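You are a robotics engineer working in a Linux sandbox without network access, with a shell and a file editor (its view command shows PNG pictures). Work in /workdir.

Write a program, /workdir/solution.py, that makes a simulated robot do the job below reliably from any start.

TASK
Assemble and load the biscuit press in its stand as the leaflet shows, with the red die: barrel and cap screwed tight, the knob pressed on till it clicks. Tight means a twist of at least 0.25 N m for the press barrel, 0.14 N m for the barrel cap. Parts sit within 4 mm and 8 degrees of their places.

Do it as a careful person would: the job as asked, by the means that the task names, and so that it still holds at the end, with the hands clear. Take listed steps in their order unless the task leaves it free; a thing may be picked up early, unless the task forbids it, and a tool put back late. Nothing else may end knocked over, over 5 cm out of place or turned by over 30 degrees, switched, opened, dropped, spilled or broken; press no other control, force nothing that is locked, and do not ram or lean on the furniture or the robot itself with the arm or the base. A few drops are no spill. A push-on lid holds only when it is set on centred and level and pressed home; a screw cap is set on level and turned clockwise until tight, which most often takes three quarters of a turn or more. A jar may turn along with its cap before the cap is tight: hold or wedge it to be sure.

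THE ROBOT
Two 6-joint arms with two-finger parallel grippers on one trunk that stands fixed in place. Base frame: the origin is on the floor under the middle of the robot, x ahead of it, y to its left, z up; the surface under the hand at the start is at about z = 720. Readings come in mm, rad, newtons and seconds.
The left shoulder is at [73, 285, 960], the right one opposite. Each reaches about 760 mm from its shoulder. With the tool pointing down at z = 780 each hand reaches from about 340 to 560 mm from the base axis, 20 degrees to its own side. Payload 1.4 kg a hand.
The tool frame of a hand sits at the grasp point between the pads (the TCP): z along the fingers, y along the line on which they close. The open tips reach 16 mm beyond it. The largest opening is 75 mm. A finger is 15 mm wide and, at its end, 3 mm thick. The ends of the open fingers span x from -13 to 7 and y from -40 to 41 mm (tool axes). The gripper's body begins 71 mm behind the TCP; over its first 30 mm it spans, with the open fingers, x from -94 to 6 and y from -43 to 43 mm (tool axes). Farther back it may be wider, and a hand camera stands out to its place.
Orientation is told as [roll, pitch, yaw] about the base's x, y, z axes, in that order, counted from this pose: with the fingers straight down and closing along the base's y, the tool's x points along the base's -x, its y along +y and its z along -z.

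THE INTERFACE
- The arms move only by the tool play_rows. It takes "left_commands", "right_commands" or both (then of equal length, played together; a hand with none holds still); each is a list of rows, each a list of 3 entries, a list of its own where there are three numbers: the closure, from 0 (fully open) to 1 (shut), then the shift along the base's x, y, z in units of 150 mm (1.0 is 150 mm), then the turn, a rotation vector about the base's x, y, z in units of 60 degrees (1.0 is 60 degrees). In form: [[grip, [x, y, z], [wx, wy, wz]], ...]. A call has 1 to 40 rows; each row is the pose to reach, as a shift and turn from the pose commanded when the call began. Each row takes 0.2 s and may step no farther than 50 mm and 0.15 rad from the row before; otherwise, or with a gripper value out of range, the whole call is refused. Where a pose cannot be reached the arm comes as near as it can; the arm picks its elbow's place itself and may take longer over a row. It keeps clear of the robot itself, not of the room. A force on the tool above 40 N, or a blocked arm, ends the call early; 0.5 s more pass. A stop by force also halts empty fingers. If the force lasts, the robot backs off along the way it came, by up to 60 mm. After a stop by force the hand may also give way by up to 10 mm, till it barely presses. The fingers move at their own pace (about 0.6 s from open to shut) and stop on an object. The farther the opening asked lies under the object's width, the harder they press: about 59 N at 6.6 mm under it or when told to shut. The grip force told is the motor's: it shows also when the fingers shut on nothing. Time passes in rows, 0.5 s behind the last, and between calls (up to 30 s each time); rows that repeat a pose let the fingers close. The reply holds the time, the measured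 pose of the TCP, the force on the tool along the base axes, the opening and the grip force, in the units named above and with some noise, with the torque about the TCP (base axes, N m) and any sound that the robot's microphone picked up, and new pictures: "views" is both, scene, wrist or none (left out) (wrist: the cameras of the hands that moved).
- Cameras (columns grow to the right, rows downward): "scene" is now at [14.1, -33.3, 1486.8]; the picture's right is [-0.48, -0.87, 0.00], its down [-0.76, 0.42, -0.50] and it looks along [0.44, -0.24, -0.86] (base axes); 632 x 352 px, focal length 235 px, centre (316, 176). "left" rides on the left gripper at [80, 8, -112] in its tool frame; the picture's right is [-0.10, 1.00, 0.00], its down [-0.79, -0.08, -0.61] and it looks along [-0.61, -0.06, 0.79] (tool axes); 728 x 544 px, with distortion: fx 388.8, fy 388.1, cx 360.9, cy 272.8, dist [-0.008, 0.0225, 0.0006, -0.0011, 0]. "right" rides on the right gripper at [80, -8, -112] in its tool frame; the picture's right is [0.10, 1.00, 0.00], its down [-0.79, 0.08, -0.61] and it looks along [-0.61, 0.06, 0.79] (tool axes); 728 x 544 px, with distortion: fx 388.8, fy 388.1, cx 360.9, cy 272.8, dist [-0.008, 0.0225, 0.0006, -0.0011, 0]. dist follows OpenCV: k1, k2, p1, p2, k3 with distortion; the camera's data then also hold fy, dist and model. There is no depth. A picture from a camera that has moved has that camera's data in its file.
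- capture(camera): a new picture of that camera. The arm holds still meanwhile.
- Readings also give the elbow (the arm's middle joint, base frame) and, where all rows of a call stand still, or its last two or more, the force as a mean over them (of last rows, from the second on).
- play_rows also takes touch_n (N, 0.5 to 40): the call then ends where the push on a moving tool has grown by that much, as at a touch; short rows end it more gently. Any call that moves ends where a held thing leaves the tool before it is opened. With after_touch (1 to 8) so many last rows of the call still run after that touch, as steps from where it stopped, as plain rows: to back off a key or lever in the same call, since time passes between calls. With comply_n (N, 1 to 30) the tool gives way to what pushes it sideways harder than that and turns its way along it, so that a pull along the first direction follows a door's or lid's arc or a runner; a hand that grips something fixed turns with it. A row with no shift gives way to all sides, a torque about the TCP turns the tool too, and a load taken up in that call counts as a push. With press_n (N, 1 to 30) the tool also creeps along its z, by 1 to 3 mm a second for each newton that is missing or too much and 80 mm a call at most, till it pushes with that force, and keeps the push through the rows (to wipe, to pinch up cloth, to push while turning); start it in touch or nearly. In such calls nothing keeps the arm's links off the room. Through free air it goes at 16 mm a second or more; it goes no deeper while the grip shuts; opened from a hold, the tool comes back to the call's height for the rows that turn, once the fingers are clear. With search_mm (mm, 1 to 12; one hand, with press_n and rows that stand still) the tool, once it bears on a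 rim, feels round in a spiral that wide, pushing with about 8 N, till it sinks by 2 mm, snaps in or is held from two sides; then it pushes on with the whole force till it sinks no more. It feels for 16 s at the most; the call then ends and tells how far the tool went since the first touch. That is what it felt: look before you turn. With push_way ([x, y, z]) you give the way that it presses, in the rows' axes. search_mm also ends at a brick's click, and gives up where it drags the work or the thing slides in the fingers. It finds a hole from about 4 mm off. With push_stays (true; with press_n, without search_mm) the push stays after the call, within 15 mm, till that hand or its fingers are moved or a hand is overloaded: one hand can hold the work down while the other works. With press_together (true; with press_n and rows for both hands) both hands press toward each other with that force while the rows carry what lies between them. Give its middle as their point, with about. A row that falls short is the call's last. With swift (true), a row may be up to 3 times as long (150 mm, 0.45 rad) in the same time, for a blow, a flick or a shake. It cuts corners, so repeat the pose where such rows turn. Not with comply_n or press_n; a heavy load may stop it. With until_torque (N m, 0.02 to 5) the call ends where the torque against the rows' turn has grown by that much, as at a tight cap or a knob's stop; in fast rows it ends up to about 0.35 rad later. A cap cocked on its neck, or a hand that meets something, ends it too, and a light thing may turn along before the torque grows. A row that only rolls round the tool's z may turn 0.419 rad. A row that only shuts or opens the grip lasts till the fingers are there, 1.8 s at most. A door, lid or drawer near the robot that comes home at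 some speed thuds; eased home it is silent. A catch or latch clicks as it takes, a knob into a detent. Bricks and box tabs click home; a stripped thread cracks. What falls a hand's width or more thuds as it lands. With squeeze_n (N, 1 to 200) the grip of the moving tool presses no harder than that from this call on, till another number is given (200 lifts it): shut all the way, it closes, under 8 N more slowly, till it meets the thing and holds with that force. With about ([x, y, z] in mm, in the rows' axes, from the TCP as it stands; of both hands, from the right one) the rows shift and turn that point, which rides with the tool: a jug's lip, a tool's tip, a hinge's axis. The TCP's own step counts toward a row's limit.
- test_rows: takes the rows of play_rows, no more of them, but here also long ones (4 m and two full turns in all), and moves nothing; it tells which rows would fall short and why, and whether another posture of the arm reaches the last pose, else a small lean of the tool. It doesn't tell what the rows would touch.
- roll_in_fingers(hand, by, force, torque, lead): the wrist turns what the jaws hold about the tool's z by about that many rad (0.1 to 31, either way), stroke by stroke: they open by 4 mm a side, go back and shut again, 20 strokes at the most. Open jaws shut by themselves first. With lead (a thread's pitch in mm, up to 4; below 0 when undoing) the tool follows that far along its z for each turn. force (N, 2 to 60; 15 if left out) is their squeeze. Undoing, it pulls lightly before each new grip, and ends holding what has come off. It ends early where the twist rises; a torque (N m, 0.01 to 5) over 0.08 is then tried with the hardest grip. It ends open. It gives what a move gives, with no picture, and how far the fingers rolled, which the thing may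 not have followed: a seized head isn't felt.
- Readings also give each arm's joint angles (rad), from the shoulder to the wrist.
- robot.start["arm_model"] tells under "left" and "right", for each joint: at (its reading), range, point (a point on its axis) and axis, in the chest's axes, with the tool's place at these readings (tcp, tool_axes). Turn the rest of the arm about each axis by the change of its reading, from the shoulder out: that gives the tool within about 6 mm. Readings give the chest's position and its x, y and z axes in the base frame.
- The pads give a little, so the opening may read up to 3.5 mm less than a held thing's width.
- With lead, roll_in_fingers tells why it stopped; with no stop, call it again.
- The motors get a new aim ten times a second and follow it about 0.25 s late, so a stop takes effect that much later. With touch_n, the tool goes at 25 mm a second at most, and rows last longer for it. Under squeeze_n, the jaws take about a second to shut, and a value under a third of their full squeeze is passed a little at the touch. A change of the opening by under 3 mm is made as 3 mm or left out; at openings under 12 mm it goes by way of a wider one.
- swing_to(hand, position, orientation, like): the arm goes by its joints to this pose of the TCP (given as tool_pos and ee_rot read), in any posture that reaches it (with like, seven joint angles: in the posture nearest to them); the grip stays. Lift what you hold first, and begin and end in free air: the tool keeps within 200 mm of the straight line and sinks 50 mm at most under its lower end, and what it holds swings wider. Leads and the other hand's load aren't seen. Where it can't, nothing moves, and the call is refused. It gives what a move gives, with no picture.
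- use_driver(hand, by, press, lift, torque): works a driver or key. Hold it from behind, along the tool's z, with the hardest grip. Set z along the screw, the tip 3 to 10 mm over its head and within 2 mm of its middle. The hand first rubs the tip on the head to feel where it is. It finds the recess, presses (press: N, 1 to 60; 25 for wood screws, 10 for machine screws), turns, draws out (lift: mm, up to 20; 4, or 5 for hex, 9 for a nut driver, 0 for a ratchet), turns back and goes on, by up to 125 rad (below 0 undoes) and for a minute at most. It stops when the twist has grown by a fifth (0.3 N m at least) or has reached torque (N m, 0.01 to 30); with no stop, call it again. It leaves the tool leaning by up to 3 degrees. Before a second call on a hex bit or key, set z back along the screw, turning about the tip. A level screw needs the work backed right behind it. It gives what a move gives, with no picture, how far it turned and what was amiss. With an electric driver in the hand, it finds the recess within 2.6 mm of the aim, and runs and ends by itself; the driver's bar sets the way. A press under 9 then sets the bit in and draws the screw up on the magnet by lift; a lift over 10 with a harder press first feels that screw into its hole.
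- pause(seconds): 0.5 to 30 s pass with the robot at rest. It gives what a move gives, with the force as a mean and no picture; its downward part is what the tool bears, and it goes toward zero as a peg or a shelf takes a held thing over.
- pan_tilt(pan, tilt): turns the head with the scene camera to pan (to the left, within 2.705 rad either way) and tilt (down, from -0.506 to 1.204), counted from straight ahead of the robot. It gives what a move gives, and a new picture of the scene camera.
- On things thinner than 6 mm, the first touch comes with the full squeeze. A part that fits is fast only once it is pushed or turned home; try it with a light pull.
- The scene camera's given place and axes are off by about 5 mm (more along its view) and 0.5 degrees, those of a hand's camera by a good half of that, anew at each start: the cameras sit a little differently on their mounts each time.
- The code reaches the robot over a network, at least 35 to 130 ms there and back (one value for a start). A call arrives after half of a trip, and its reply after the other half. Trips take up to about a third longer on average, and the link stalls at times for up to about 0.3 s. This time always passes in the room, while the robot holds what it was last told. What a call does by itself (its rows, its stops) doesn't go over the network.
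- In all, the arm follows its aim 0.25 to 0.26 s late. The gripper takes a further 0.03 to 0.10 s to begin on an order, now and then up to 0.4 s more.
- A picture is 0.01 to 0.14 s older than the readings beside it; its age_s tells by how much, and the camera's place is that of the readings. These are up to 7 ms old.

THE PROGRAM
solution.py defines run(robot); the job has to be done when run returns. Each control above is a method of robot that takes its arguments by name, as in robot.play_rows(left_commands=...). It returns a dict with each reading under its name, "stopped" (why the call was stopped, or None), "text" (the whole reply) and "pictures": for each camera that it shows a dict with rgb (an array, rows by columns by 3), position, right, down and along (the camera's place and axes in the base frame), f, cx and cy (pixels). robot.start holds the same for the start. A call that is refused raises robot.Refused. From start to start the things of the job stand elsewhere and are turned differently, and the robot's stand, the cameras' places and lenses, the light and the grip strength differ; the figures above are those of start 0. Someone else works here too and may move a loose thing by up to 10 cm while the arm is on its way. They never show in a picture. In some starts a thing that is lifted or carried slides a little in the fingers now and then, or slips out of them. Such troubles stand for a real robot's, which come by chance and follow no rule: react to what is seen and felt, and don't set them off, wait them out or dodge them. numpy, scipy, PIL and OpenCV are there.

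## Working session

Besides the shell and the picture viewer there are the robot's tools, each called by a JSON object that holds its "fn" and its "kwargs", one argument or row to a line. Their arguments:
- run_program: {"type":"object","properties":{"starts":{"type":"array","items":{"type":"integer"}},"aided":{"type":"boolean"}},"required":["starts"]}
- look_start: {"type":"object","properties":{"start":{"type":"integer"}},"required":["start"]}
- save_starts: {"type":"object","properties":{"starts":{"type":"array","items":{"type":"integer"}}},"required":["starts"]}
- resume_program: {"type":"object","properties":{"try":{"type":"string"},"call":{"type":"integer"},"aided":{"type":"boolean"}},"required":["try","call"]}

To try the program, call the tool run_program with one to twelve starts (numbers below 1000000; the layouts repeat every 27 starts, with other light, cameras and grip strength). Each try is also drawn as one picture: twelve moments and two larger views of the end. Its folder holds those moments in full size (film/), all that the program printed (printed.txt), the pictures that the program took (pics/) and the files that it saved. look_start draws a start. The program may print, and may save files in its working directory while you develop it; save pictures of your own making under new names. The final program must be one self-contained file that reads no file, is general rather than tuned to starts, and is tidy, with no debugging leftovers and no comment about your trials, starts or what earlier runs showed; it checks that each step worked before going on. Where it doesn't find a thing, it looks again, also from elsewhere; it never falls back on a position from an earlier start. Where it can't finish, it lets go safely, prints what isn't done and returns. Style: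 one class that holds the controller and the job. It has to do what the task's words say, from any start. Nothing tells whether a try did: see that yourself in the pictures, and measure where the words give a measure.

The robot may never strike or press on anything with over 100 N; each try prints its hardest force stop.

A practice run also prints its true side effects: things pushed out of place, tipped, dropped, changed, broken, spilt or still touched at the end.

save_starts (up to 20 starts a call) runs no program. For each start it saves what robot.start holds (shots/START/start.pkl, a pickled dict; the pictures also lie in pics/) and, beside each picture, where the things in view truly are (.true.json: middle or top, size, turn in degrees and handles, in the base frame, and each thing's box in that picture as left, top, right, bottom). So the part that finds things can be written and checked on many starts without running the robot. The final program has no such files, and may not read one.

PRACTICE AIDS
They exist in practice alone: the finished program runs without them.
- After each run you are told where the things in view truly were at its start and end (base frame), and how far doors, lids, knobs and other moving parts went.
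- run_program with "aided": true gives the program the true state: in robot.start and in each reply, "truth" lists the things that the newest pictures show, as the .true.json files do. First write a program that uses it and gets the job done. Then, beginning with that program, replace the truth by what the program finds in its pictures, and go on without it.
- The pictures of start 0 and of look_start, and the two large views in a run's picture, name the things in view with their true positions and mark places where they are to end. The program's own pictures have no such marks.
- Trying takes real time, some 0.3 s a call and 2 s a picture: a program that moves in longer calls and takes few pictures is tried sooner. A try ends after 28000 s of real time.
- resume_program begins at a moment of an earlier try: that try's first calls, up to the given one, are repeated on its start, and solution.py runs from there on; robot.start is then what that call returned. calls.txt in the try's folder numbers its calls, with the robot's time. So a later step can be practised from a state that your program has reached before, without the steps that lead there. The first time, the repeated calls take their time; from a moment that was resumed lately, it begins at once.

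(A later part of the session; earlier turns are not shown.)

```bash
cd /workdir; cat dev/src/2_models.py; cat dev/ed.py; cat dev/rl.py; cat dev/lg.sh
```

```text
# ---------------------------------------------------------------- models

BOARD_TOP, TABLE_TOP = 730.0, 720.0
BOARD_HALF, STAND_HALF = np.array([(360.0, 140.0), (75.0, 55.0)])


def outline(corners, z):
    """The sides of a level polygon as line segments."""
    return [((*a, z), (*b, z)) for a, b in zip(corners, np.roll(corners, -1, 0))]


def rectangle(x0, x1, y0, y1):
    return [(x0, y0), (x1, y0), (x1, y1), (x0, y1)]


def prism(corners, z0, z1):
    return [(*corner, z) for corner in corners for z in (z0, z1)]


def rings(*circles, count=8):
    """Points on level circles (radius, z) round the z axis."""
    angles = np.arange(count) * 2 * np.pi / count
    return np.vstack([np.c_[r * np.cos(angles), r * np.sin(angles), np.full(count, z)] for r, z in circles])


def along(lines, step):
    """Points and tangents spaced along line segments."""
    points, tangents = [np.zeros((0, 3))], [np.zeros((0, 3))]
    for a, b in np.array(lines, float):
        count = max(1, int(norm(b - a) / step))
        points.append(a + np.outer((np.arange(count) + 0.5) / count, b - a))
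        tangents.append(np.tile((b - a) / norm(b - a), (count, 1)))
    return np.vstack(points), np.vstack(tangents)


def model(circles=(), lines=(), walls=(), tubes=(), hulls=(), tints=(), step=2.0, rests=(0,), side=90, lookalikes=()):
    """A thing in its own frame (z up from its foot).

    circles (r, z), lines (a, b) and the sides of walls (r, z0, z1) show as edges in a picture;
    tubes (inner r, outer r, z0, z1) and convex hulls are its solid; tints pair a colour with
    points that show it. Its axis may lean by any of its rests (degrees, the usual one first), and
    leans by side when it lies. Moved by one of its lookalikes, it shows nearly the same edges.
    """
    points, tangents = along(lines, step)
    for r, z in circles:
        circle = rings((r, z), count=int(2 * np.pi * r / step))
        points, tangents = np.vstack([points, circle]), np.vstack([tangents, np.cross(Z, circle) / r])
    skin = [rings((r, z0), (r, (z0 + z1) / 2), (r, z1), count=12) for _, r, z0, z1 in tubes]
    skin = np.vstack(skin + [np.array(hull, float) for hull in hulls] or [points])
    planes = [np.unique(ConvexHull(hull).equations.round(5), axis=0) for hull in hulls]
    centre = (skin.min(0) + skin.max(0)) / 2
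    return Record(points=points, tangents=tangents, walls=walls, tubes=tubes, planes=planes, tints=tints,
                  skin=skin, centre=centre, size=norm(skin - centre, axis=1).max(), rests=rests, side=side,
                  lookalikes=np.reshape(lookalikes, (-1, 4, 4)))


def board_model():
    top = rectangle(-359.6, 359.6, -139.6, 139.6)
    inner, outer = (along(outline(rectangle(-360 - d, 360 + d, -140 - d, 140 + d), 0), 50)[0] for d in (-14, 12))
    return model(lines=outline(top, -0.9), hulls=[prism(top, -10, -0.9)], step=6,
                 tints=[("pale", inner), ("dim", outer)])


def stand_model():
    base = rectangle(-74.15, 74.15, -54.4, 54.4)
    block = np.array([(47.8, 4.9), (47.8, 33.7), (10, 33.7), (34.6, 4.9)])
    blocks = [block * signs for signs in product((1, -1), repeat=2)]
    lines = outline(base, 0.5) + outline(base, 15.5)
    lines += [side for corners in blocks for z in (16.55, 28) for side in outline(corners, z)]
    return model(lines=lines, hulls=[prism(base, 0, 15.5)] + [prism(b, 16.55, 28) for b in blocks], step=3,
                 tints=[("dim", np.array(list(product((-65, -30, 30, 65), (-45, -18, 18, 45), (15,)))))])


def ring_model():
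    wings = [rectangle(side * 28.5, side * 43.6, -3.7, 3.7) for side in (1, -1)]
    lines = [side for wing in wings for z in (0.3, 15.8) for side in outline(wing, z)[:3]]
    lines += [((*corner, 0.3), (*corner, 15.8)) for wing in wings for corner in wing[1:3]]
    return model(circles=[(28.62, 24.3), (26.33, 24.3), (28.7, 0.3), (18, 5), (25.4, 5)], lines=2 * lines,
                 walls=[(29, 1, 23)], tubes=[(26.3, 28.6, 0.3, 24.3), (18, 28, 0.3, 5)],
                 hulls=[prism(wing, 0.3, 15.8) for wing in wings],
                 tints=[("steel", rings((27, 12), (20, 3)))], rests=(0, 90, 180),
                 lookalikes=spin(Z, np.arange(15, 180, 15) * DEG))


def die_model(colour):
    return model(circles=[(23.93, 7.9), (23.68, 0.75)], walls=[(24, 2, 6)], tubes=[(0, 23.7, 0, 7.9)],
                 tints=[(colour, rings((20, 6), (4, 8)))])


MODELS = {
    "board": board_model(),
    "stand": stand_model(),
    "green die": die_model("green"),
    "yellow die": die_model("yellow"),
    "die": die_model("red"),
    "knob": model(circles=[(17.5, 25.8), (17.7, 16.2), (11.7, 12), (11.5, 0.3)], walls=[(17.8, 17, 24), (11.7, 1, 12)],
                  tubes=[(0, 17.5, 16.2, 25.8), (0, 14, 14, 16.2), (0, 11.5, 0, 14), (0, 10, 25.8, 28.5)],
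                  tints=[("red", rings((14, 21), (7, 8)))], rests=(0, 70, 90, 180), side=70),
    "dough": model(circles=[(18.6, 69.6), (19.4, 1.2)], walls=[(20, 3, 67)],
                   tubes=[(0, 18.6, 0, 69.6), (0, 19.9, 4, 66)],
                   tints=[("yellow", rings((14, 8), (14, 35), (12, 67), count=6))], rests=(0, 90)),
    "cap": model(circles=[(28.9, 18.7), (28.7, 0.2), (6.9, 19)], walls=[(28.9, 2, 17)],
                 tubes=[(0, 28.7, 0.2, 18.7)], tints=[("dark", rings((24, 5), (20, 15)))], rests=(0, 90, 180)),
    "barrel": model(circles=[(24.47, 0), (24.47, 99.7), (21.5, 0), (21.5, 99.7), (26.8, 44.9), (26.8, 74.9)],
                    walls=[(24.6, 3, 43), (24.6, 77, 97), (27, 47, 73)],
                    tubes=[(21.5, 24.47, 0, 99.7), (21.5, 26.8, 44.9, 74.9)],
                    tints=[("dark", rings((27, 53), (27, 61), (27, 69), count=18)[np.arange(54) % 18 < 2])],
                    rests=(90, 0, 180), lookalikes=pose(np.outer((100, 120), Z), np.pi * X)),
    "ring": ring_model(),
    "plunger": model(circles=[(20.26, 12.1), (20.5, 0.3), (3, 66.3)], walls=[(20.7, 1, 11), (4.9, 14, 62)],
                     tubes=[(0, 20.26, 0.3, 12.1), (0, 4.9, 12.1, 63), (0, 3, 63, 66.3)],
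                     tints=[("steel", rings((16, 8), (1, 45)))], rests=(0, 106), side=106),
}

# The counters behind and to the right of the work table, and what stands on them, in the board's frame.
SURROUNDINGS = model(hulls=[prism(rectangle(-900, 900, 235, 900), -300, 145),
                            prism(rectangle(-900, 900, 285, 900), 0, 420),
                            prism(rectangle(397, 900, -120, 900), 100, 145),
                            prism(rectangle(410, 900, -120, 900), -300, 145),
                            prism(rectangle(460, 900, -120, 900), 0, 220)])

# The robot's own table and, round the z axis, the foot of an arm.
TRUNK = model(hulls=[prism(rectangle(-200, 165, -445, 445), 760, 866)])
ARM_FOOT = model(tubes=[(0, 62, -100, 52)], circles=[(62, 0)])


def squeezed(shape, axis, width):
    """A soft, round shape that is pressed to this width along an axis of its frame."""
    factor = width / (2 * shape.walls[0][0])
    press = np.eye(3) - (1 - factor) * np.outer(axis, axis)
    return Record(**{**vars(shape), "points": shape.points @ press, "tangents": shape.tangents @ press,
                     "walls": np.array(shape.walls) * (factor, 1, 1),
                     "tubes": np.array(shape.tubes) * (1, factor, 1, 1)})


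def finger_model(width):
    """The fingers' edges as their own camera sees them."""
    chains = np.array([[(5.9, 2.6, 16.3), (6.1, 7.4, -11.5), (6.35, 23.2, -50)],
                       [(5, 0, 15.9), (-8.2, 0, 14.8), (-44, 1.6, -28.4)]]) + (0, width / 2, 0)
    return model(lines=[chain[i:i + 2] * (1, side, 1) for chain in chains for i in (0, 1) for side in (1, -1)])


@cache
def hand_model(width):
    """The solid of a gripper with its wrist and its camera, in the tool frame."""
    wrist, camera = product((-86, -2), (-42, 42), (-208, -101)), product((-2, 101), (-22, 22), (-135, -101))
    return model(hulls=finger_hulls(width) + [list(wrist), list(camera)])


def distance(shape, points):
    """Lower bound of the distance from points (in the shape's frame) to its solid; negative inside."""
    out = np.full(points.shape[:-1], np.inf)
    radius, z = np.hypot(points[..., 0], points[..., 1]), points[..., 2]
    for _, outer, z0, z1 in shape.tubes:
        out = np.minimum(out, np.maximum(radius - outer, np.maximum(z0 - z, z - z1)))
    for planes in shape.planes:
        out = np.minimum(out, (points @ planes[:, :3].T + planes[:, 3]).max(-1))
    return out


def eased(gap, bonus):
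    """A gap that counts as wider by up to the bonus, as long as it is a gap."""
    return gap + np.clip(1.5 * gap, 0, bonus)


def hidden(shape, points, eye, skin=0.25):
    """Which of the points the shape hides from the eye; all in the shape's frame."""
    rays, out = eye - points, np.zeros(len(points), bool)
    a = (rays[:, :2] ** 2).sum(1) + 1e-12
    b, c = (points[:, :2] * rays[:, :2]).sum(1), (points[:, :2] ** 2).sum(1)
    with np.errstate(all="ignore"):
        for inner, outer, z0, z1 in shape.tubes:
            ends = (np.array([[z0 + skin], [z1 - skin]]) - points[:, 2]) / rays[:, 2]
            first, last = np.maximum(ends.min(0), 0), np.minimum(ends.max(0), 1)
            t = np.array([first, last, np.clip(-b / a, first, last)])
            radius = np.sqrt(a * t * t + 2 * b * t + c)
            out |= (first < last) & (radius[2] < outer - skin) & (radius.max(0) > inner + skin * (inner > 0))
        for planes in shape.planes:
            rate = rays @ planes[:, :3].T
            t = -(points @ planes[:, :3].T + planes[:, 3] + skin) / rate
            out |= np.where(rate < 0, t, 0).max(1).clip(0) < np.where(rate >= 0, t, 1).min(1).clip(None, 1)
    return out

"ed(file, old, new) and defn(file, source of a def replacing the one of the same name)"
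import re,glob
def path(n): return glob.glob('/workdir/dev/src/%s*.py'%n)[0]
def ed(n,old,new,count=1):
    p=path(n);s=open(p).read();assert s.count(old)>=1,('missing',old);assert count!=1 or s.count(old)==1,('many',old);open(p,'w').write(s.replace(old,new))
def span(s,name,ind):
    m=re.search(r'^%sdef %s\('%(ind,name),s,re.M)
    if not m: return None
    e=re.search(r'\n\n+(?= {0,%d}\S)|\n*\Z'%len(ind),s[m.start():]);return m.start(),m.start()+e.start()
def defn(src,after=None):
    src=src.strip('\n');ind,name=re.match(r'( *)def (\w+)',src).groups()
    for p in sorted(glob.glob('/workdir/dev/src/*.py')):
        s=open(p).read();sp=span(s,name,ind)
        if sp: open(p,'w').write(s[:sp[0]]+src+s[sp[1]:]);return
    for p in sorted(glob.glob('/workdir/dev/src/*.py')):
        s=open(p).read();sp=after and span(s,after,ind)
        if sp: open(p,'w').write(s[:sp[1]]+('\n\n' if ind else '\n\n\n')+src+s[sp[1]:]);return
    raise KeyError(name)
def rm(name,ind='    '):
    for p in sorted(glob.glob('/workdir/dev/src/*.py')):
        s=open(p).read();sp=span(s,name,ind)
        if sp: open(p,'w').write(s[:sp[0]].rstrip('\n')+s[sp[1]:]);return
    raise KeyError(name)
"load harness logs"
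import sys,pickle,glob,time,copy;sys.path.insert(0,'/workdir/dev')
from main import *
from PIL import Image
from truths import truth
from sheet import sheet
np.set_printoptions(precision=1,suppress=True,linewidth=220)
TN={'stand':'press stand','ring':'winged nose ring','die':'flower die','green die':'clover die','yellow die':'ring die','barrel':'press barrel','dough':'dough log','plunger':'plunger','cap':'barrel cap','knob':'plunger knob','board':'white prep board'}
def dirs(n,s='*'): return sorted(glob.glob(f'/workdir/runs/{int(n):03d}_start{s}'),key=lambda d:int(d.split('start')[-1]))
class Run:
    def __init__(s,d,start=None):
        if start is not None: d=dirs(d,start)[0]
        s.d=d;s.start=int(d.split('start')[-1].split('_')[0]);s.calls,s.snaps=pickle.load(open(d+'/log.pkl','rb'))
        s.files=sorted((f for f in glob.glob(d+'/pics/*.png') if not f.split('/')[-1].startswith('000')),key=lambda f:int(f.split('/')[-1].split('_')[0]))
        s.pn={};k=0
        for i,c in enumerate(s.calls):
            for cam in (c[2]['pictures'] if i else ()): s.pn[i,cam]=s.files[k];assert s.files[k].endswith(cam+'.png');k+=1
    def pic(s,n,cam): return {**s.calls[n][2]['pictures'][cam],'rgb':np.array(Image.open(s.pn[n,cam]).convert('RGB'))}
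    def bot(s,n,kind='study'):
        k,n,a,st=[x for x in s.snaps if x[0]==kind and x[1]==n][0];b=BiscuitPress.__new__(BiscuitPress);b.__dict__.update(copy.deepcopy(st));b.reply=s.calls[n][2];b.views=[];b.__dict__.setdefault('phantoms',{n:[] for n in MODELS});return b,a
    def looks(s): return [(x[1],x[2][0]) for x in s.snaps if x[0]=='study']
    def restudy(s,n):
        b,(h,f)=s.bot(n);v=b.study(h,s.pic(n,h),f);return b,v
def overlay(b,v,rgb,names=None,crop=None):
    im=(255*(rgb/255.)**0.8).astype(np.uint8);eye=b.world('board')@v.eye
    for n in names or b.things():
        p,_=sight(v,MODELS[n],inv(eye)@b.world(n),b.occluders(v.camera,n));r=v.seen.get(n)
        for u in project(v,carry(inv(eye)@b.world(n),p))[::1]: cv2.circle(im,tuple((u*16).round().astype(int)),10,(0,220,0) if r is None or r.good else (255,0,255),-1,cv2.LINE_AA,4)
    return np.ascontiguousarray(im[::-1,::-1])
def show(run,ns,cols=2,over=True,scale=1.0):
    ims=[]
    for n in ns:
        b,(h,eye)=run.bot(n,'studied');b0,v=run.restudy(n);v.eye=eye;rgb=run.pic(n,h)['rgb']
        ims.append(overlay(b,v,rgb) if over else np.ascontiguousarray(rgb[::-1,::-1]))
    sheet(ims,cols,'/tmp/s.png',scale,ns)
def terr(b,s,n):
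    T=truth(s%27);B=T['white prep board'];Bp=pose([*B['centre'][:2],730],Z*B['yaw']*DEG)
    f=inv(b.world('board'))@b.world(n);sk=carry(f,MODELS[n].skin);c=carry(f,MODELS[n].centre[None])[0]
    return c-carry(inv(Bp),np.array([T[TN[n]]['centre']]))[0],lean(f)/DEG-T[TN[n]]['tilt']
#!/bin/bash
# lg.sh run start [from-pattern] [to-pattern]
f=$(ls -d /workdir/runs/$(printf %03d $1)_start$2/out.txt | tail -1)
awk -v a="${3:-advance ring}" -v b="${4:-^end }" '$0~a{f=1} f&&$0~b{exit} f' $f | grep -v '^  File\|^    [a-z].*[(=]\|^ *[~^]' | grep -v "${X:-touch_n.*| $\|settle}" | sed -E 's/ (green|yellow|board):[0-9.]+\/[0-9]+//g; s/; the commanded pose is now the measured one//; s/stopped in row/STOP row/' | cut -c1-${W:-260}
```

```bash
cd /workdir; cat runs/036_start110/printed.txt | cut -c1-200 | uniq -c; sed -n 300,560p runs/036_start110/calls.txt | cut -c1-110 | grep -v "play_rows" | head -60; sed -n 320,335p runs/036_start110/calls.txt | cut -c1-200; cat dev/harness.py
```

```text
      8 Recovering from a stop: left hand out of reach, approached as far as the arm can.
      1 Looking for the barrel again.
      3 Looking for the die again.
      1 Recovering from a stop: left hand out of reach, approached as far as the arm can.
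      7 Looking for the die again.
      1 Looking for the barrel again.
      4 Looking for the die again.
      1 Not done: fitting the die, barrel, dough, plunger, cap, knob (it failed at every attempt).
302 694.7 s pause
349 783.6 s pause
358 800.7 s pause
363 807.3 s swing_to
375 828.5 s pause
388 853.7 s pause
416 903.3 s pause
429 929.6 s pause
453 980.5 s pause
465 1008.1 s pause
482 1044.5 s pause
495 1071.5 s pause
512 1109.2 s pause
524 1131.1 s pause
552 1192.0 s pause
320 726.8 s play_rows
321 727.5 s play_rows
322 728.9 s play_rows
323 730.9 s play_rows
324 731.6 s play_rows
325 737.0 s play_rows
326 737.7 s play_rows
327 738.9 s play_rows
328 739.6 s play_rows
329 747.2 s play_rows
330 747.9 s play_rows
331 750.4 s play_rows
332 751.1 s play_rows
333 752.9 s play_rows
334 753.6 s play_rows
335 757.1 s play_rows
# ======================= dev harness =======================
import pickle, time, copy, traceback, os
np.set_printoptions(precision=2, suppress=True, linewidth=220)
LOGF = open('out.txt', 'w', buffering=1)
def log(*a): print(*a, file=LOGF)
def slim(r): return {**r, "pictures": {c: {a: x for a, x in p.items() if a != "rgb"} for c, p in (r.get("pictures") or {}).items()}}
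class Tap:
    def __init__(s, r): s.r = r; s.start = r.start; s.Refused = r.Refused; s.calls = [('start', {}, r.start)]; s.n = 0
    def __getattr__(s, name):
        def f(**k):
            t = time.time(); r = getattr(s.r, name)(**k); s.n += 1; s.calls.append((name, k, slim(r)))
            o = {a: b for a, b in k.items() if not a.endswith('_commands') and a != 'views'}
            h = next((a[:-9] for a in k if a.endswith('_commands')), None)
            if h and name != 'test_rows' and (set(o) - {'touch_n'} or r.get('stopped')):
                extra = [l for l in r['text'].split('\n') if not l.startswith(('t:', 'left_', 'right_', 'chest', 'head pan', 'left joints', 'right joints', 'truth', 'views', 'picture'))]
                log('   #%d' % s.n, h, len(k[h + '_commands']), o, 'F', r[h + '_wrist_force'], 'M', r[h + '_moment'], 'w', r[h + '_gripper_width'], r[h + '_finger_force'], '|', ' '.join(extra)[:400])
            else:
                for l in r.get('text', '').split('\n'):
                    if 'sound' in l or 'heard' in l: log('   #%d' % s.n, l[:200])
            return r
        return f
def state(b): return copy.deepcopy({k: v for k, v in b.__dict__.items() if k not in ('robot', 'reply')})
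SNAPS = []
def brief(a):
    if isinstance(a, np.ndarray): return '%s<%.0f' % (a[:3, 3].round(1), lean(a) / DEG) if a.shape == (4, 4) else str(a.round(1)) if a.size < 7 else 'arr'
    if isinstance(a, (list, tuple)): return '(' + ','.join(brief(x) for x in a[:4]) + ')' if not (a and isinstance(a[0], Record)) else '%d views' % len(a)
    if isinstance(a, Record): return 'R{' + ' '.join('%s=%s' % (k, brief(v)) for k, v in a.__dict__.items() if k in ('hand', 'cost', 'tilt', 'spots', 'support')) + '}'
    return '%.2f' % a if isinstance(a, float) else str(a)
def trace(name, result=False):
    f = getattr(BiscuitPress, name, None)
    if f is None: return
    def g(b, *a, **k):
        if not result: log('#%d t%.0f %s' % (b.robot.n, b.reply['t'], name), *map(brief, a)); SNAPS.append((name, b.robot.n, a, state(b))) if name in CHECKPOINTS else None
        t = time.time(); r = f(b, *a, **k)
        if result: log('#%d t%.0f %s' % (b.robot.n, b.reply['t'], name), *map(brief, a), '->', brief(r), '%.1fs' % (time.time() - t))
        return r
    setattr(BiscuitPress, name, g)
CHECKPOINTS = ('advance', 'survey', 'secure')
_study = BiscuitPress.study
def study(b, hand, picture, fingers=False):
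    pre = state(b); SNAPS.append(('study', b.robot.n, (hand, fingers), pre))
    v = _study(b, hand, picture, fingers); SNAPS.append(('studied', b.robot.n, (hand, v.eye), state(b)))
    log('   #%d look %s' % (b.robot.n, hand), ' '.join('%s%s:%.2f/%.0f' % ('' if x.good else '!', k.replace(' die', ''), x.support, x.surprise) for k, x in v.seen.items()))
    return v
BiscuitPress.study = study
for n_ in 'survey secure advance push_stand pick insert screw set_down recover locate withdraw check_seat shift_plunger'.split(): trace(n_)
for n_ in 'find plan enter tighten wind brace click_on plough plan_shift'.split(): trace(n_, True)
def miss(b, name):
    e = (b.world(name) @ pose(MODELS[name].centre) - b.seat(name, MODELS[name].centre[2]))[:3, 3]
    return 'xy %s h %.1f lean %.1f' % (e[:2].round(1), b.height(name), lean(b.world(name)) / DEG)
_in_place = BiscuitPress.in_place
def in_place(b, name):
    r = _in_place(b, name)
    if b.parents[name] == 'stand': log('   in_place', name, r, miss(b, name), tru(b.reply, *b.watch))
    return r
BiscuitPress.in_place = in_place
TN = {'stand': 'press stand', 'ring': 'winged nose ring', 'die': 'flower die', 'barrel': 'press barrel', 'dough': 'dough log', 'plunger': 'plunger', 'cap': 'barrel cap', 'knob': 'plunger knob'}
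def tru(r, *names):
    T = {x['name']: x for x in r.get('truth', [])}
    return ' '.join('%s[%.0f %.0f %.0f y%.0f t%.0f]' % (n[:2], *T[TN[n]]['centre'], T[TN[n]]['yaw'], T[TN[n]]['tilt']) for n in names if TN[n] in T)
BiscuitPress.watch = ('stand',)
_advance = BiscuitPress.advance
def advance(b, name):
    BiscuitPress.watch = ('stand', name) + ('plunger',) * (name == 'knob'); return _advance(b, name)
BiscuitPress.advance = advance
_bear = BiscuitPress.bear
def bear(b, hand, goal=None, force=0.0, torque=0.0):
    w0 = b.world(hand); ok = _bear(b, hand, goal, force, torque); r = b.reply; w = b.world(hand); goal = w0 if goal is None else goal
    log('      #%d bear %.1f %.2f' % (b.robot.n, force, torque), 'F', r[hand + '_wrist_force'], 'M', r[hand + '_moment'], 'off', (w - goal)[:3, 3].round(1), (twist(w @ inv(goal))[3:] / DEG).round(1), 'z %.1f' % w[2, 3], 'dyaw %.2f' % (twist(w @ inv(w0))[5] / DEG), r.get('heard') or '', tru(r, *b.watch), '' if ok else 'REFUSED')
    return ok
BiscuitPress.bear = bear
_send = BiscuitPress.send
def send(b, hand, tools, **k):
    try: return _send(b, hand, tools, **k)
    except InterruptedError as e:
        log('   #%d STOP' % b.robot.n, e, '|', ' < '.join(f.name for f in traceback.extract_stack()[-2::-1] if f.name not in ('g', 'f', '<module>'))[:120]); raise
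BiscuitPress.send = send
def finish(b):
    try:
        for n in b.things(): log('end', n, b.parents[n], brief(b.world(n) @ pose(MODELS[n].centre)), brief(b.frames[n]))
    except Exception: pass
    calls = [(n, k, {**r, 'pictures': {c: {a: x for a, x in p.items() if a != 'rgb'} for c, p in (r.get('pictures') or {}).items()}}) for n, k, r in b.robot.calls]
    pickle.dump((calls, SNAPS), open('log.pkl', 'wb'))
def job(b, until=None):
    names = list(JOB)
    if not hasattr(b, 'first'): b.persist(b.survey)
    for name in names[names.index(getattr(b, 'first', 'ring')):names.index(until) if until else None]: b.persist(b.advance, name)
def body(b):
    if hasattr(b, 'first'): job(b); b.home is None or b.persist(b.put_stand_back); b.persist(b.withdraw)
    else: b.run()
def run(robot):
    tap = Tap(robot)
    if 'RESUME' in globals():
        import base64, zlib
        tap.start, tap.n, a, st = pickle.loads(zlib.decompress(base64.b64decode(RESUME)))
        b = BiscuitPress(tap); b.__dict__.update(st); b.reply = robot.start; b.first = a[0]
        tap.calls = [('start', {}, tap.start)] + [('skip', {}, {})] * (tap.n - 1) + [('resume', {}, {**robot.start, 'pictures': {}})]
    else:
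        for h in SIDE: tap.start.setdefault('pictures', {}).setdefault(h, dict(position=[0, 0, 0], right=[1, 0, 0], down=[0, 1, 0], along=[0, 0, 1]))
        b = BiscuitPress(tap)
    try: body(b)
    except Exception: log(traceback.format_exc()); print(traceback.format_exc()[-600:])
    finally: finish(b)
_rub = BiscuitPress.rub
def rub(b, hand, name, goal, height):
    h0, n0 = b.height(name), b.robot.n; _rub(b, hand, name, goal, height)
    if b.robot.n > n0: log('   #%d rub %s x%d %.1f -> %.1f (%.1f)' % (b.robot.n, name, b.robot.n - n0, h0, b.height(name), height), tru(b.reply, *b.watch))
BiscuitPress.rub = rub
_plough = BiscuitPress.plough
def plough(b, hand, tool, way, length):
    _s = b.send
    def s(h, tools, **k):
        r = _s(h, tools, **k); g = carry(b.world(h), TIP[None])[0] - carry(tool, TIP[None])[0]
        log('      #%d plough %.1f side %.1f up %.1f' % (b.robot.n, g @ way, g @ np.cross(Z, way), g[2]), 'F', r[h + '_wrist_force'], 'lead', (b.command[h] - b.reading(h))[:3, 3].round(), tru(r, 'stand', 'cap'))
        return r
    b.send = s
    try: return _plough(b, hand, tool, way, length)
    finally: del b.send
BiscuitPress.plough = plough
```

```bash
cd /workdir; tail -3 runs/036_start110/calls.txt; ls runs/036_start110/pics/*.png | wc -l; ls runs/036_start110/pics/*.png | tail -5; cat runs/036_start110/pics/$(ls runs/036_start110/pics | grep json | tail -1); grep -v play_rows runs/036_start110/calls.txt | tail -30 | tr '\n' ';'; cat dev/src/3_vision.py
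```

```text
584 1249.3 s play_rows
585 1251.3 s play_rows
586 1258.1 s play_rows
164
runs/036_start110/pics/628_left.png
runs/036_start110/pics/630_left.png
runs/036_start110/pics/632_left.png
runs/036_start110/pics/634_left.png
runs/036_start110/pics/636_left.png
{"position": [610.0, 192.4, 900.3], "right": [0.6472, -0.7619, -0.0245], "down": [-0.6493, -0.5678, 0.506], "along": [-0.3994, -0.3116, -0.8622], "f": 388.8, "cx": 360.9, "cy": 272.8, "fy": 388.1, "dist": [-0.008, 0.0225, 0.0006, -0.0011, 0], "model": "radial", "age_s": 0.042}73 139.6 s pause;77 145.4 s swing_to;78 146.4 s pan_tilt;88 167.5 s pause;92 173.3 s swing_to;93 174.4 s pan_tilt;103 194.9 s pause;107 200.7 s swing_to;108 201.8 s pan_tilt;118 222.7 s pause;122 228.5 s swing_to;123 229.6 s pan_tilt;155 324.7 s pause;302 694.7 s pause;349 783.6 s pause;358 800.7 s pause;363 807.3 s swing_to;375 828.5 s pause;388 853.7 s pause;416 903.3 s pause;429 929.6 s pause;453 980.5 s pause;465 1008.1 s pause;482 1044.5 s pause;495 1071.5 s pause;512 1109.2 s pause;524 1131.1 s pause;552 1192.0 s pause;564 1210.9 s pause;582 1247.6 s pause;
# ---------------------------------------------------------------- pictures

def ramp(values, low, high):
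    return np.clip((values - low) / (high - low), 0, 1)


def smooth(rgb):
    return cv2.GaussianBlur(np.float32(rgb), (0, 0), 0.7)


def gradients(view):
    image = smooth(view.rgb)
    return cv2.Sobel(image, -1, 1, 0, scale=1 / 8), cv2.Sobel(image, -1, 0, 1, scale=1 / 8)


def make_view(picture):
    """A picture with its lens and its colour classes (0 to 255); free marks the usable pixels."""
    red, green, blue = cv2.split(smooth(picture["rgb"]))
    bright = np.maximum(np.maximum(red, green), blue) + 10
    shade = bright / np.percentile(np.minimum(green, red), 92)
    tints = {"red": ramp((red - np.maximum(green, blue)) / bright, 0.25, 0.4),
             "green": ramp((green - np.maximum(red, blue)) / bright, 0.04, 0.14)}
    tints["yellow"] = ramp((np.minimum(red, green) - blue) / bright, 0.16, 0.26) * (1 - tints["red"])
    plain = 1 - np.maximum.reduce(list(tints.values()))
    tints.update(dark=ramp(shade, 0.62, 0.45) * plain, dim=ramp(shade, 0.9, 0.7),
                 steel=ramp(shade, 0.08, 0.2) * plain, pale=ramp(shade, 0.6, 0.8))
    return Record(rgb=picture["rgb"], tints={name: np.uint8(255 * tint) for name, tint in tints.items()},
                  focal=np.float32([picture["f"], picture.get("fy", picture["f"])]),
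                  centre=np.float32([picture["cx"], picture["cy"]]),
                  lens=np.float32(picture.get("dist", np.zeros(5))),
                  free=np.ones(red.shape, np.uint8), flow=None, ahead=None, seen={})


def camera_pose(picture):
    axes = np.array([picture["right"], picture["down"], picture["along"]], float).T
    return pose(picture["position"], Rotation.from_matrix(axes).as_rotvec())


def project(view, points):
    """Pixels of points in the camera's frame."""
    depth = np.maximum(points[..., 2], 1)
    x, y = points[..., 0] / depth, points[..., 1] / depth
    k1, k2, p1, p2, _ = view.lens
    r = np.minimum(x * x + y * y, 3)
    gain = 1 + r * (k1 + r * k2) + 2 * (p1 * y + p2 * x).clip(-0.01, 0.01)
    return np.stack([x * gain + p2 * r, y * gain + p1 * r], -1) * view.focal + view.centre


def sample(image, pixels):
    """Image values at an (m, n, 2) array of pixels; zero outside."""
    return cv2.remap(image, np.float32(pixels).clip(-9, 9999), None, cv2.INTER_LINEAR)


def cover(view, free, points):
    """Clear the mask where a convex piece lies, given by its corners in the camera's frame."""
    if points[:, 2].min() > 5:
        corners = cv2.convexHull(project(view, points).round().astype(np.int32))
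        cv2.fillConvexPoly(free, corners, 0)
        cv2.polylines(free, [corners], True, 0, 5)


def flow(view, blur):
    """Edge directions as doubled-angle vectors of about unit length, blurred."""
    if view.flow is None:
        dx, dy = gradients(view)
        xx, yy, xy = (cv2.transform(pair, np.full((1, 3), 1 / 3)) for pair in (dx * dx, dy * dy, dx * dy))
        weight = view.free / (xx + yy + 6 + cv2.GaussianBlur(xx + yy, (0, 0), 3))
        view.flow = np.float16(np.dstack([(xx - yy) * weight, 2 * xy * weight]))
    return cv2.GaussianBlur(np.float32(view.flow), (0, 0), blur)


def edges(shape, eye):
    """Edge points and tangents of a shape that it does not itself hide from the eye."""
    sides = []
    for r, z0, z1 in shape.walls:
        opening = np.arccos(r / max(r, np.hypot(eye[0], eye[1])))
        for angle in np.arctan2(eye[1], eye[0]) + np.array([opening, -opening]):
            sides.append([(r * np.cos(angle), r * np.sin(angle), z) for z in (z0, z1)])
    points, tangents = (np.vstack(pair) for pair in zip((shape.points, shape.tangents), along(sides, 2)))
    shown = ~hidden(shape, points, eye)
    return points[shown], tangents[shown]


def concealed(points, others):
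    """Which points of the camera's frame lie behind other things, given as (shape, pose)."""
    out = np.zeros(len(points), bool)
    for shape, frame in others:
        back = inv(frame)
        out |= hidden(shape, carry(back, points), back[:3, 3], -0.3)
    return out


def sight(view, shape, frame, others):
    """The edges of a shape at a pose (camera frame) that the picture can show."""
    points, tangents = edges(shape, inv(frame)[:3, 3])
    seen = carry(frame, points)
    pixels = project(view, seen)
    shown = (seen[:, 2] > 30) & (pixels > 3).all(1) & (pixels < np.array(view.free.shape[::-1]) - 4).all(1)
    free = sample(view.free, pixels[None])[0] > 0
    shown &= free if view.ahead is None else free | (seen @ view.ahead[:3] + view.ahead[3] > 0)
    shown[shown] = ~concealed(seen[shown], others)
    return points[shown], tangents[shown]


def image_normals(view, frame, points, tangents):
    pixels = project(view, carry(frame, points))
    way = project(view, carry(frame, points + 0.1 * tangents)) - pixels
    return pixels, way[:, ::-1] * (-1, 1) / (norm(way, axis=1, keepdims=True) + 1e-9)


def thin(points, tangents, most):
    keep = np.linspace(0, len(points) - 1, min(most, len(points))).astype(int)
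    return points[keep], tangents[keep]


def colour_votes(view, shape, frames, middle, free, others=()):
    """For poses near a middle one: the summed colour agreement of the tint points, and how many show."""
    agree, shown = np.zeros((2, len(frames)))
    eye = inv(middle)[:3, 3]
    for tint, points in shape.tints:
        if len(shape.walls):
            points = carry(spin(Z, np.arctan2(eye[1], eye[0])), points)
            points = points[(distance(shape, points) < 0) | ~hidden(shape, points, eye)]
        points = points[~concealed(carry(middle, points), others)]
        if len(points):
            pixels = project(view, carry(np.float32(frames), np.float32(points)))
            usable = sample(free, pixels)
            agree += (sample(view.tints[tint], pixels) * usable).sum(1) / 255
            shown += usable.sum(1)
    return agree, shown


def edge_votes(view, frames, middle, points, tangents, field, free):
    """For poses near a middle one: the summed edge agreement of the points, and how many show."""
    x, y = image_normals(view, middle, points, tangents)[1].T
    pixels = project(view, carry(np.float32(frames), np.float32(points)))
    found, usable = sample(field, pixels), sample(free, pixels)
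    return (found[..., 0] * usable) @ (x * x - y * y) + (found[..., 1] * usable) @ (2 * x * y), usable.sum(1)


def pixel_slopes(view, frame, points, normals):
    """How a small motion of the frame moves each point's pixel along its normal."""
    seen = carry(frame, points)
    pull = normals * view.focal / seen[:, 2:]
    pull = np.c_[pull, -(pull * seen[:, :2]).sum(1) / seen[:, 2]] @ frame[:3, :3]
    return np.c_[pull, np.cross(points, pull)]


def anneal(view, shape, guess, cov, others):
    """Coarse pose search: ever narrower random draws from the prior, kept by edges and colour.

    The wider the prior is in the picture, the more searches are made; each gives one pose.
    """
    points, tangents = thin(*sight(view, shape, guess, others), 110)
    if len(points) < 12:
        return
    root = np.linalg.cholesky(cov)
    slopes = pixel_slopes(view, guess, points, image_normals(view, guess, points, tangents)[1])
    doubt = np.sqrt(((slopes @ root) ** 2).sum(1).mean())
    for _ in range(int(np.clip(doubt / 4, 1, 8))):
        best, width = np.zeros((1, 6)), 1.3
        while doubt * width > 1.2:
            count = int(np.clip(150 * doubt * width, 600, 6000))
            draws = np.vstack([best, CHANCE.choice(best, count) + width * CHANCE.standard_normal((count, 6))])
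            frames = guess @ nudge(draws @ root.T)
            field = flow(view, 4 if doubt * width > 14 else 2.5 if doubt * width > 5 else 1.2)
            score = edge_votes(view, frames, frames[0], points, tangents, field, view.free)[0] / len(points)
            agree, shown = colour_votes(view, shape, frames, frames[0], view.free, others)
            score *= (agree + 2) / (shown + 2) * np.exp(-0.004 * (draws**2).sum(1))
            best, width = draws[np.argsort(-score)[:25]], width * 0.4
        yield guess @ nudge(root @ best[0])


def edge_offsets(contrast, pixels, normals, reach):
    """The three strongest edges across each pixel's normal: their offsets and weights."""
    steps = np.arange(-reach - 1, reach + 1.01, 0.5)
    line = pixels[:, None] + steps[:, None] * normals[:, None]
    dx, dy = (sample(image, line) for image in contrast)
    x, y = normals[:, 0, None, None], normals[:, 1, None, None]
    across, aside = (np.sqrt((g**2).mean(2)) for g in (dx * x + dy * y, dy * x - dx * y))
    before, here, after = across[:, :-2], across[:, 1:-1], across[:, 2:]
    peak = (here > before) & (here >= after) & (here > 1.2) & (aside[:, 1:-1] < 0.5 * here + 0.3)
    offsets = steps[1:-1] + 0.25 * (before - after) / np.minimum(before - 2 * here + after, -1e-6)
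    order = np.argsort(-here * peak, 1)[:, :3]
    return np.take_along_axis(offsets * peak, order, 1), np.take_along_axis(ramp(here, 0, 8) * peak, order, 1)


def refine(view, shape, frame, guess, cov, others):
    """Pull a pose onto the picture's edges, against a prior; None if too little of the shape shows."""
    prior, contrast = inv(cov), gradients(view)
    for reach, scale in ((4, 2), (3, 1.2), (2, 0.7)):
        points, tangents = sight(view, shape, frame, others)
        if len(points) < 16:
            return None
        pixels, normals = image_normals(view, frame, points, tangents)
        offsets, strengths = edge_offsets(contrast, pixels, normals, reach)
        slopes, rows = pixel_slopes(view, frame, points, normals), np.arange(len(points))
        for _ in range(4):
            misses = offsets - ((project(view, carry(frame, points)) - pixels) * normals).sum(1)[:, None]
            weights = strengths / (1 + (misses / scale) ** 2) ** 2
            miss, weight = misses[rows, weights.argmax(1)], weights.max(1)
            information = prior + slopes.T @ (slopes * weight[:, None])
            pull = slopes.T @ (weight * miss) - prior @ twist(inv(guess) @ frame)
            frame = frame @ nudge(solve(information, pull))
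    step = twist(inv(guess) @ frame)
    agree, shown = colour_votes(view, shape, frame[None], frame, view.free, others)
    allowed = np.maximum(1, 0.45 * view.focal[0] / carry(frame, points)[:, 2])
    matched = ((abs(misses) < allowed[:, None]) * ramp(strengths, 0, 0.3)).max(1)
    support = matched.mean() * (agree[0] + 3) / (shown[0] + 3)
    return Record(frame=frame, cov=inv(information), support=support, surprise=step @ prior @ step,
                  count=len(points), share=len(points) / len(edges(shape, inv(frame)[:3, 3])[0]))


def fit(view, shape, guess, cov, others=()):
    """The best fit of a shape to a picture from a prior pose (camera frame), or None."""
    results = [refine(view, shape, start, guess, cov, others) for start in anneal(view, shape, guess, cov, others)]
    return max(filter(None, results), key=lambda result: result.support - result.surprise / 200, default=None)


def in_view(view, point, margin=90):
    """Whether a point of the camera's frame lies in or near the picture."""
    pixel = project(view, point)
    return point[2] > 40 and (pixel > -margin).all() and (pixel < np.array(view.free.shape[::-1]) + margin).all()


def shows(view, name):
    """Whether a picture has confirmed a thing."""
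    return name in view.seen and view.seen[name].good


def shortlist(shape, views, masks, groups, tile=120.0, count=8):
    """The most promising distinct poses among groups of candidates (turn, positions), over all views."""
    sources = [(view, inv(view.eye), flow(view, 2.0), free) for view, free in zip(views, masks)]
    scores, poses = [np.zeros(0)], [np.zeros((0, 4, 4))]
    for turn, spots in groups:
        tiles = np.floor(spots[:, :2] / tile) @ (1, 1000)
        for key in np.unique(tiles):
            frames = pose(spots[tiles == key]) @ turn
            middle = pose(spots[tiles == key].mean(0)) @ turn
            usable = [source for source in sources if in_view(source[0], (source[1] @ middle)[:3, 3])]
            usable = sorted(usable, key=lambda source: norm((source[1] @ middle)[:3, 3]))[:4]
            agree, shown = sum((np.array(colour_votes(view, shape, back @ frames, back @ middle, free))
                                for view, back, _, free in usable), np.zeros((2, len(frames))))
            colour = agree / (shown + 1)
            frames, colour = frames[colour > 0.45], colour[colour > 0.45]
            if len(frames):
                agree, shown = sum(np.array(edge_votes(
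                    view, back @ frames, back @ middle, *thin(*edges(shape, inv(back @ middle)[:3, 3]), 60),
                    field, free)) for view, back, field, free in usable)
                score = agree / (shown + 40) * colour
                kept = np.argsort(score)[-40:]
                scores.append(score[kept])
                poses.append(frames[kept])
    poses, best = np.vstack(poses)[np.argsort(-np.concatenate(scores))], []
    while len(poses) and len(best) < count:
        best.append(poses[0])
        poses = poses[(norm(poses[:, :3, 3] - best[-1][:3, 3], axis=1) > 14)
                      | (poses[:, :3, 2] @ best[-1][:3, 2] < 0.7)]
    return best


def grid(*axes):
    return np.stack(np.meshgrid(*axes, indexing="ij"), -1).reshape(-1, len(axes))
```

```bash
cd /workdir; ls runs/036_start110 runs/036_start110/film | head -40; ls runs/036_start110/pics/*.png | sed 's/.*\///' | tr '\n' ' '; grep -m3 "st\[" runs/041*/out.txt runs/038*/out.txt | cut -c1-300
```

```text
runs/036_start110:
calls.txt
film
film.png
pics
printed.txt
solution.py

runs/036_start110/film:
00_0s.png
01_35s.png
02_74s.png
03_115s.png
04_174s.png
05_256s.png
06_442s.png
07_552s.png
08_686s.png
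09_848s.png
10_1045s.png
11_1258s.png
000_left.png 000_right.png 000_scene.png 004_scene.png 007_left.png 010_left.png 012_left.png 015_left.png 024_scene.png 027_left.png 029_left.png 032_left.png 035_left.png 044_scene.png 047_left.png 049_left.png 052_left.png 055_left.png 064_scene.png 067_left.png 069_left.png 072_left.png 074_left.png 083_scene.png 085_left.png 088_left.png 091_left.png 093_left.png 101_scene.png 103_left.png 106_left.png 108_left.png 110_left.png 118_scene.png 120_left.png 123_left.png 125_left.png 127_left.png 135_scene.png 137_left.png 139_left.png 142_left.png 144_left.png 152_scene.png 154_left.png 156_left.png 159_left.png 161_left.png 163_left.png 167_right.png 169_right.png 171_right.png 173_right.png 175_right.png 180_left.png 182_left.png 184_left.png 191_left.png 195_left.png 198_left.png 206_left.png 217_left.png 225_left.png 236_left.png 244_left.png 255_left.png 262_left.png 273_left.png 281_left.png 292_left.png 299_left.png 310_left.png 318_left.png 333_left.png 336_left.png 338_left.png 340_left.png 342_left.png 344_left.png 352_left.png 354_left.png 357_left.png 362_left.png 373_left.png 375_left.png 377_left.png 379_left.png 381_left.png 383_left.png 385_left.png 387_left.png 390_left.png 392_left.png 394_left.png 401_left.png 403_left.png 406_left.png 412_left.png 415_left.png 417_left.png 419_left.png 421_left.png 432_left.png 434_left.png 437_left.png 445_left.png 447_left.png 449_left.png 451_left.png 453_left.png 455_left.png 457_left.png 459_left.png 461_left.png 464_left.png 466_left.png 475_left.png 477_left.png 479_left.png 488_left.png 490_left.png 492_left.png 494_left.png 496_left.png 498_left.png 500_left.png 502_left.png 513_left.png 515_left.png 517_left.png 525_left.png 527_left.png 530_left.png 532_left.png 534_left.png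 544_left.png 546_left.png 548_left.png 557_left.png 559_left.png 561_left.png 564_left.png 566_left.png 574_left.png 576_left.png 578_left.png 586_left.png 588_left.png 591_right.png 593_right.png 596_right.png 599_left.png 601_left.png 603_left.png 605_left.png 607_left.png 615_left.png 617_left.png 619_left.png 628_left.png 630_left.png 632_left.png 634_left.png 636_left.png runs/041_start110/out.txt:st[557 151 744 y-138 t0] ri[557 151 758 y-139 t0] di[560 150 763 y58 t37]
runs/041_start110/out.txt:stroke 170 [-16.2   1.4  41.3] [-15.3   1.7  15.8] [-4.0, 1.1, 1.0] st[557 151 744 y-138 t0] ri[557 151 758 y-139 t0] di[560 150 763 y58 t37]
runs/041_start110/out.txt:stroke 110 [-6.5 14.5 40.5] [-5.2 14.3 18.4] [-0.3, 0.3, 3.0] st[557 151 744 y-138 t0] ri[557 151 758 y-139 t0] di[560 150 763 y58 t37]
runs/038_start110/out.txt:st[557 151 744 y-138 t0] ri[557 151 758 y-139 t0] di[560 150 763 y58 t37]
runs/038_start110/out.txt:glide [-0.9 -0.1 22.4] [-0.7, -0.4, 3.4] st[557 151 744 y-138 t0] ri[557 151 758 y-139 t0] di[560 150 763 y58 t37]
runs/038_start110/out.txt:      #22 bear 2.0 0.00 F [-2.0, 0.2, 4.4] M [0.03, -0.01, 0.03] off [-0.8 -0.2  9.1] [ 0.   0.1 -0.1] z 784.4 dyaw 0.07  st[557 151 744 y-138 t0] 
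```

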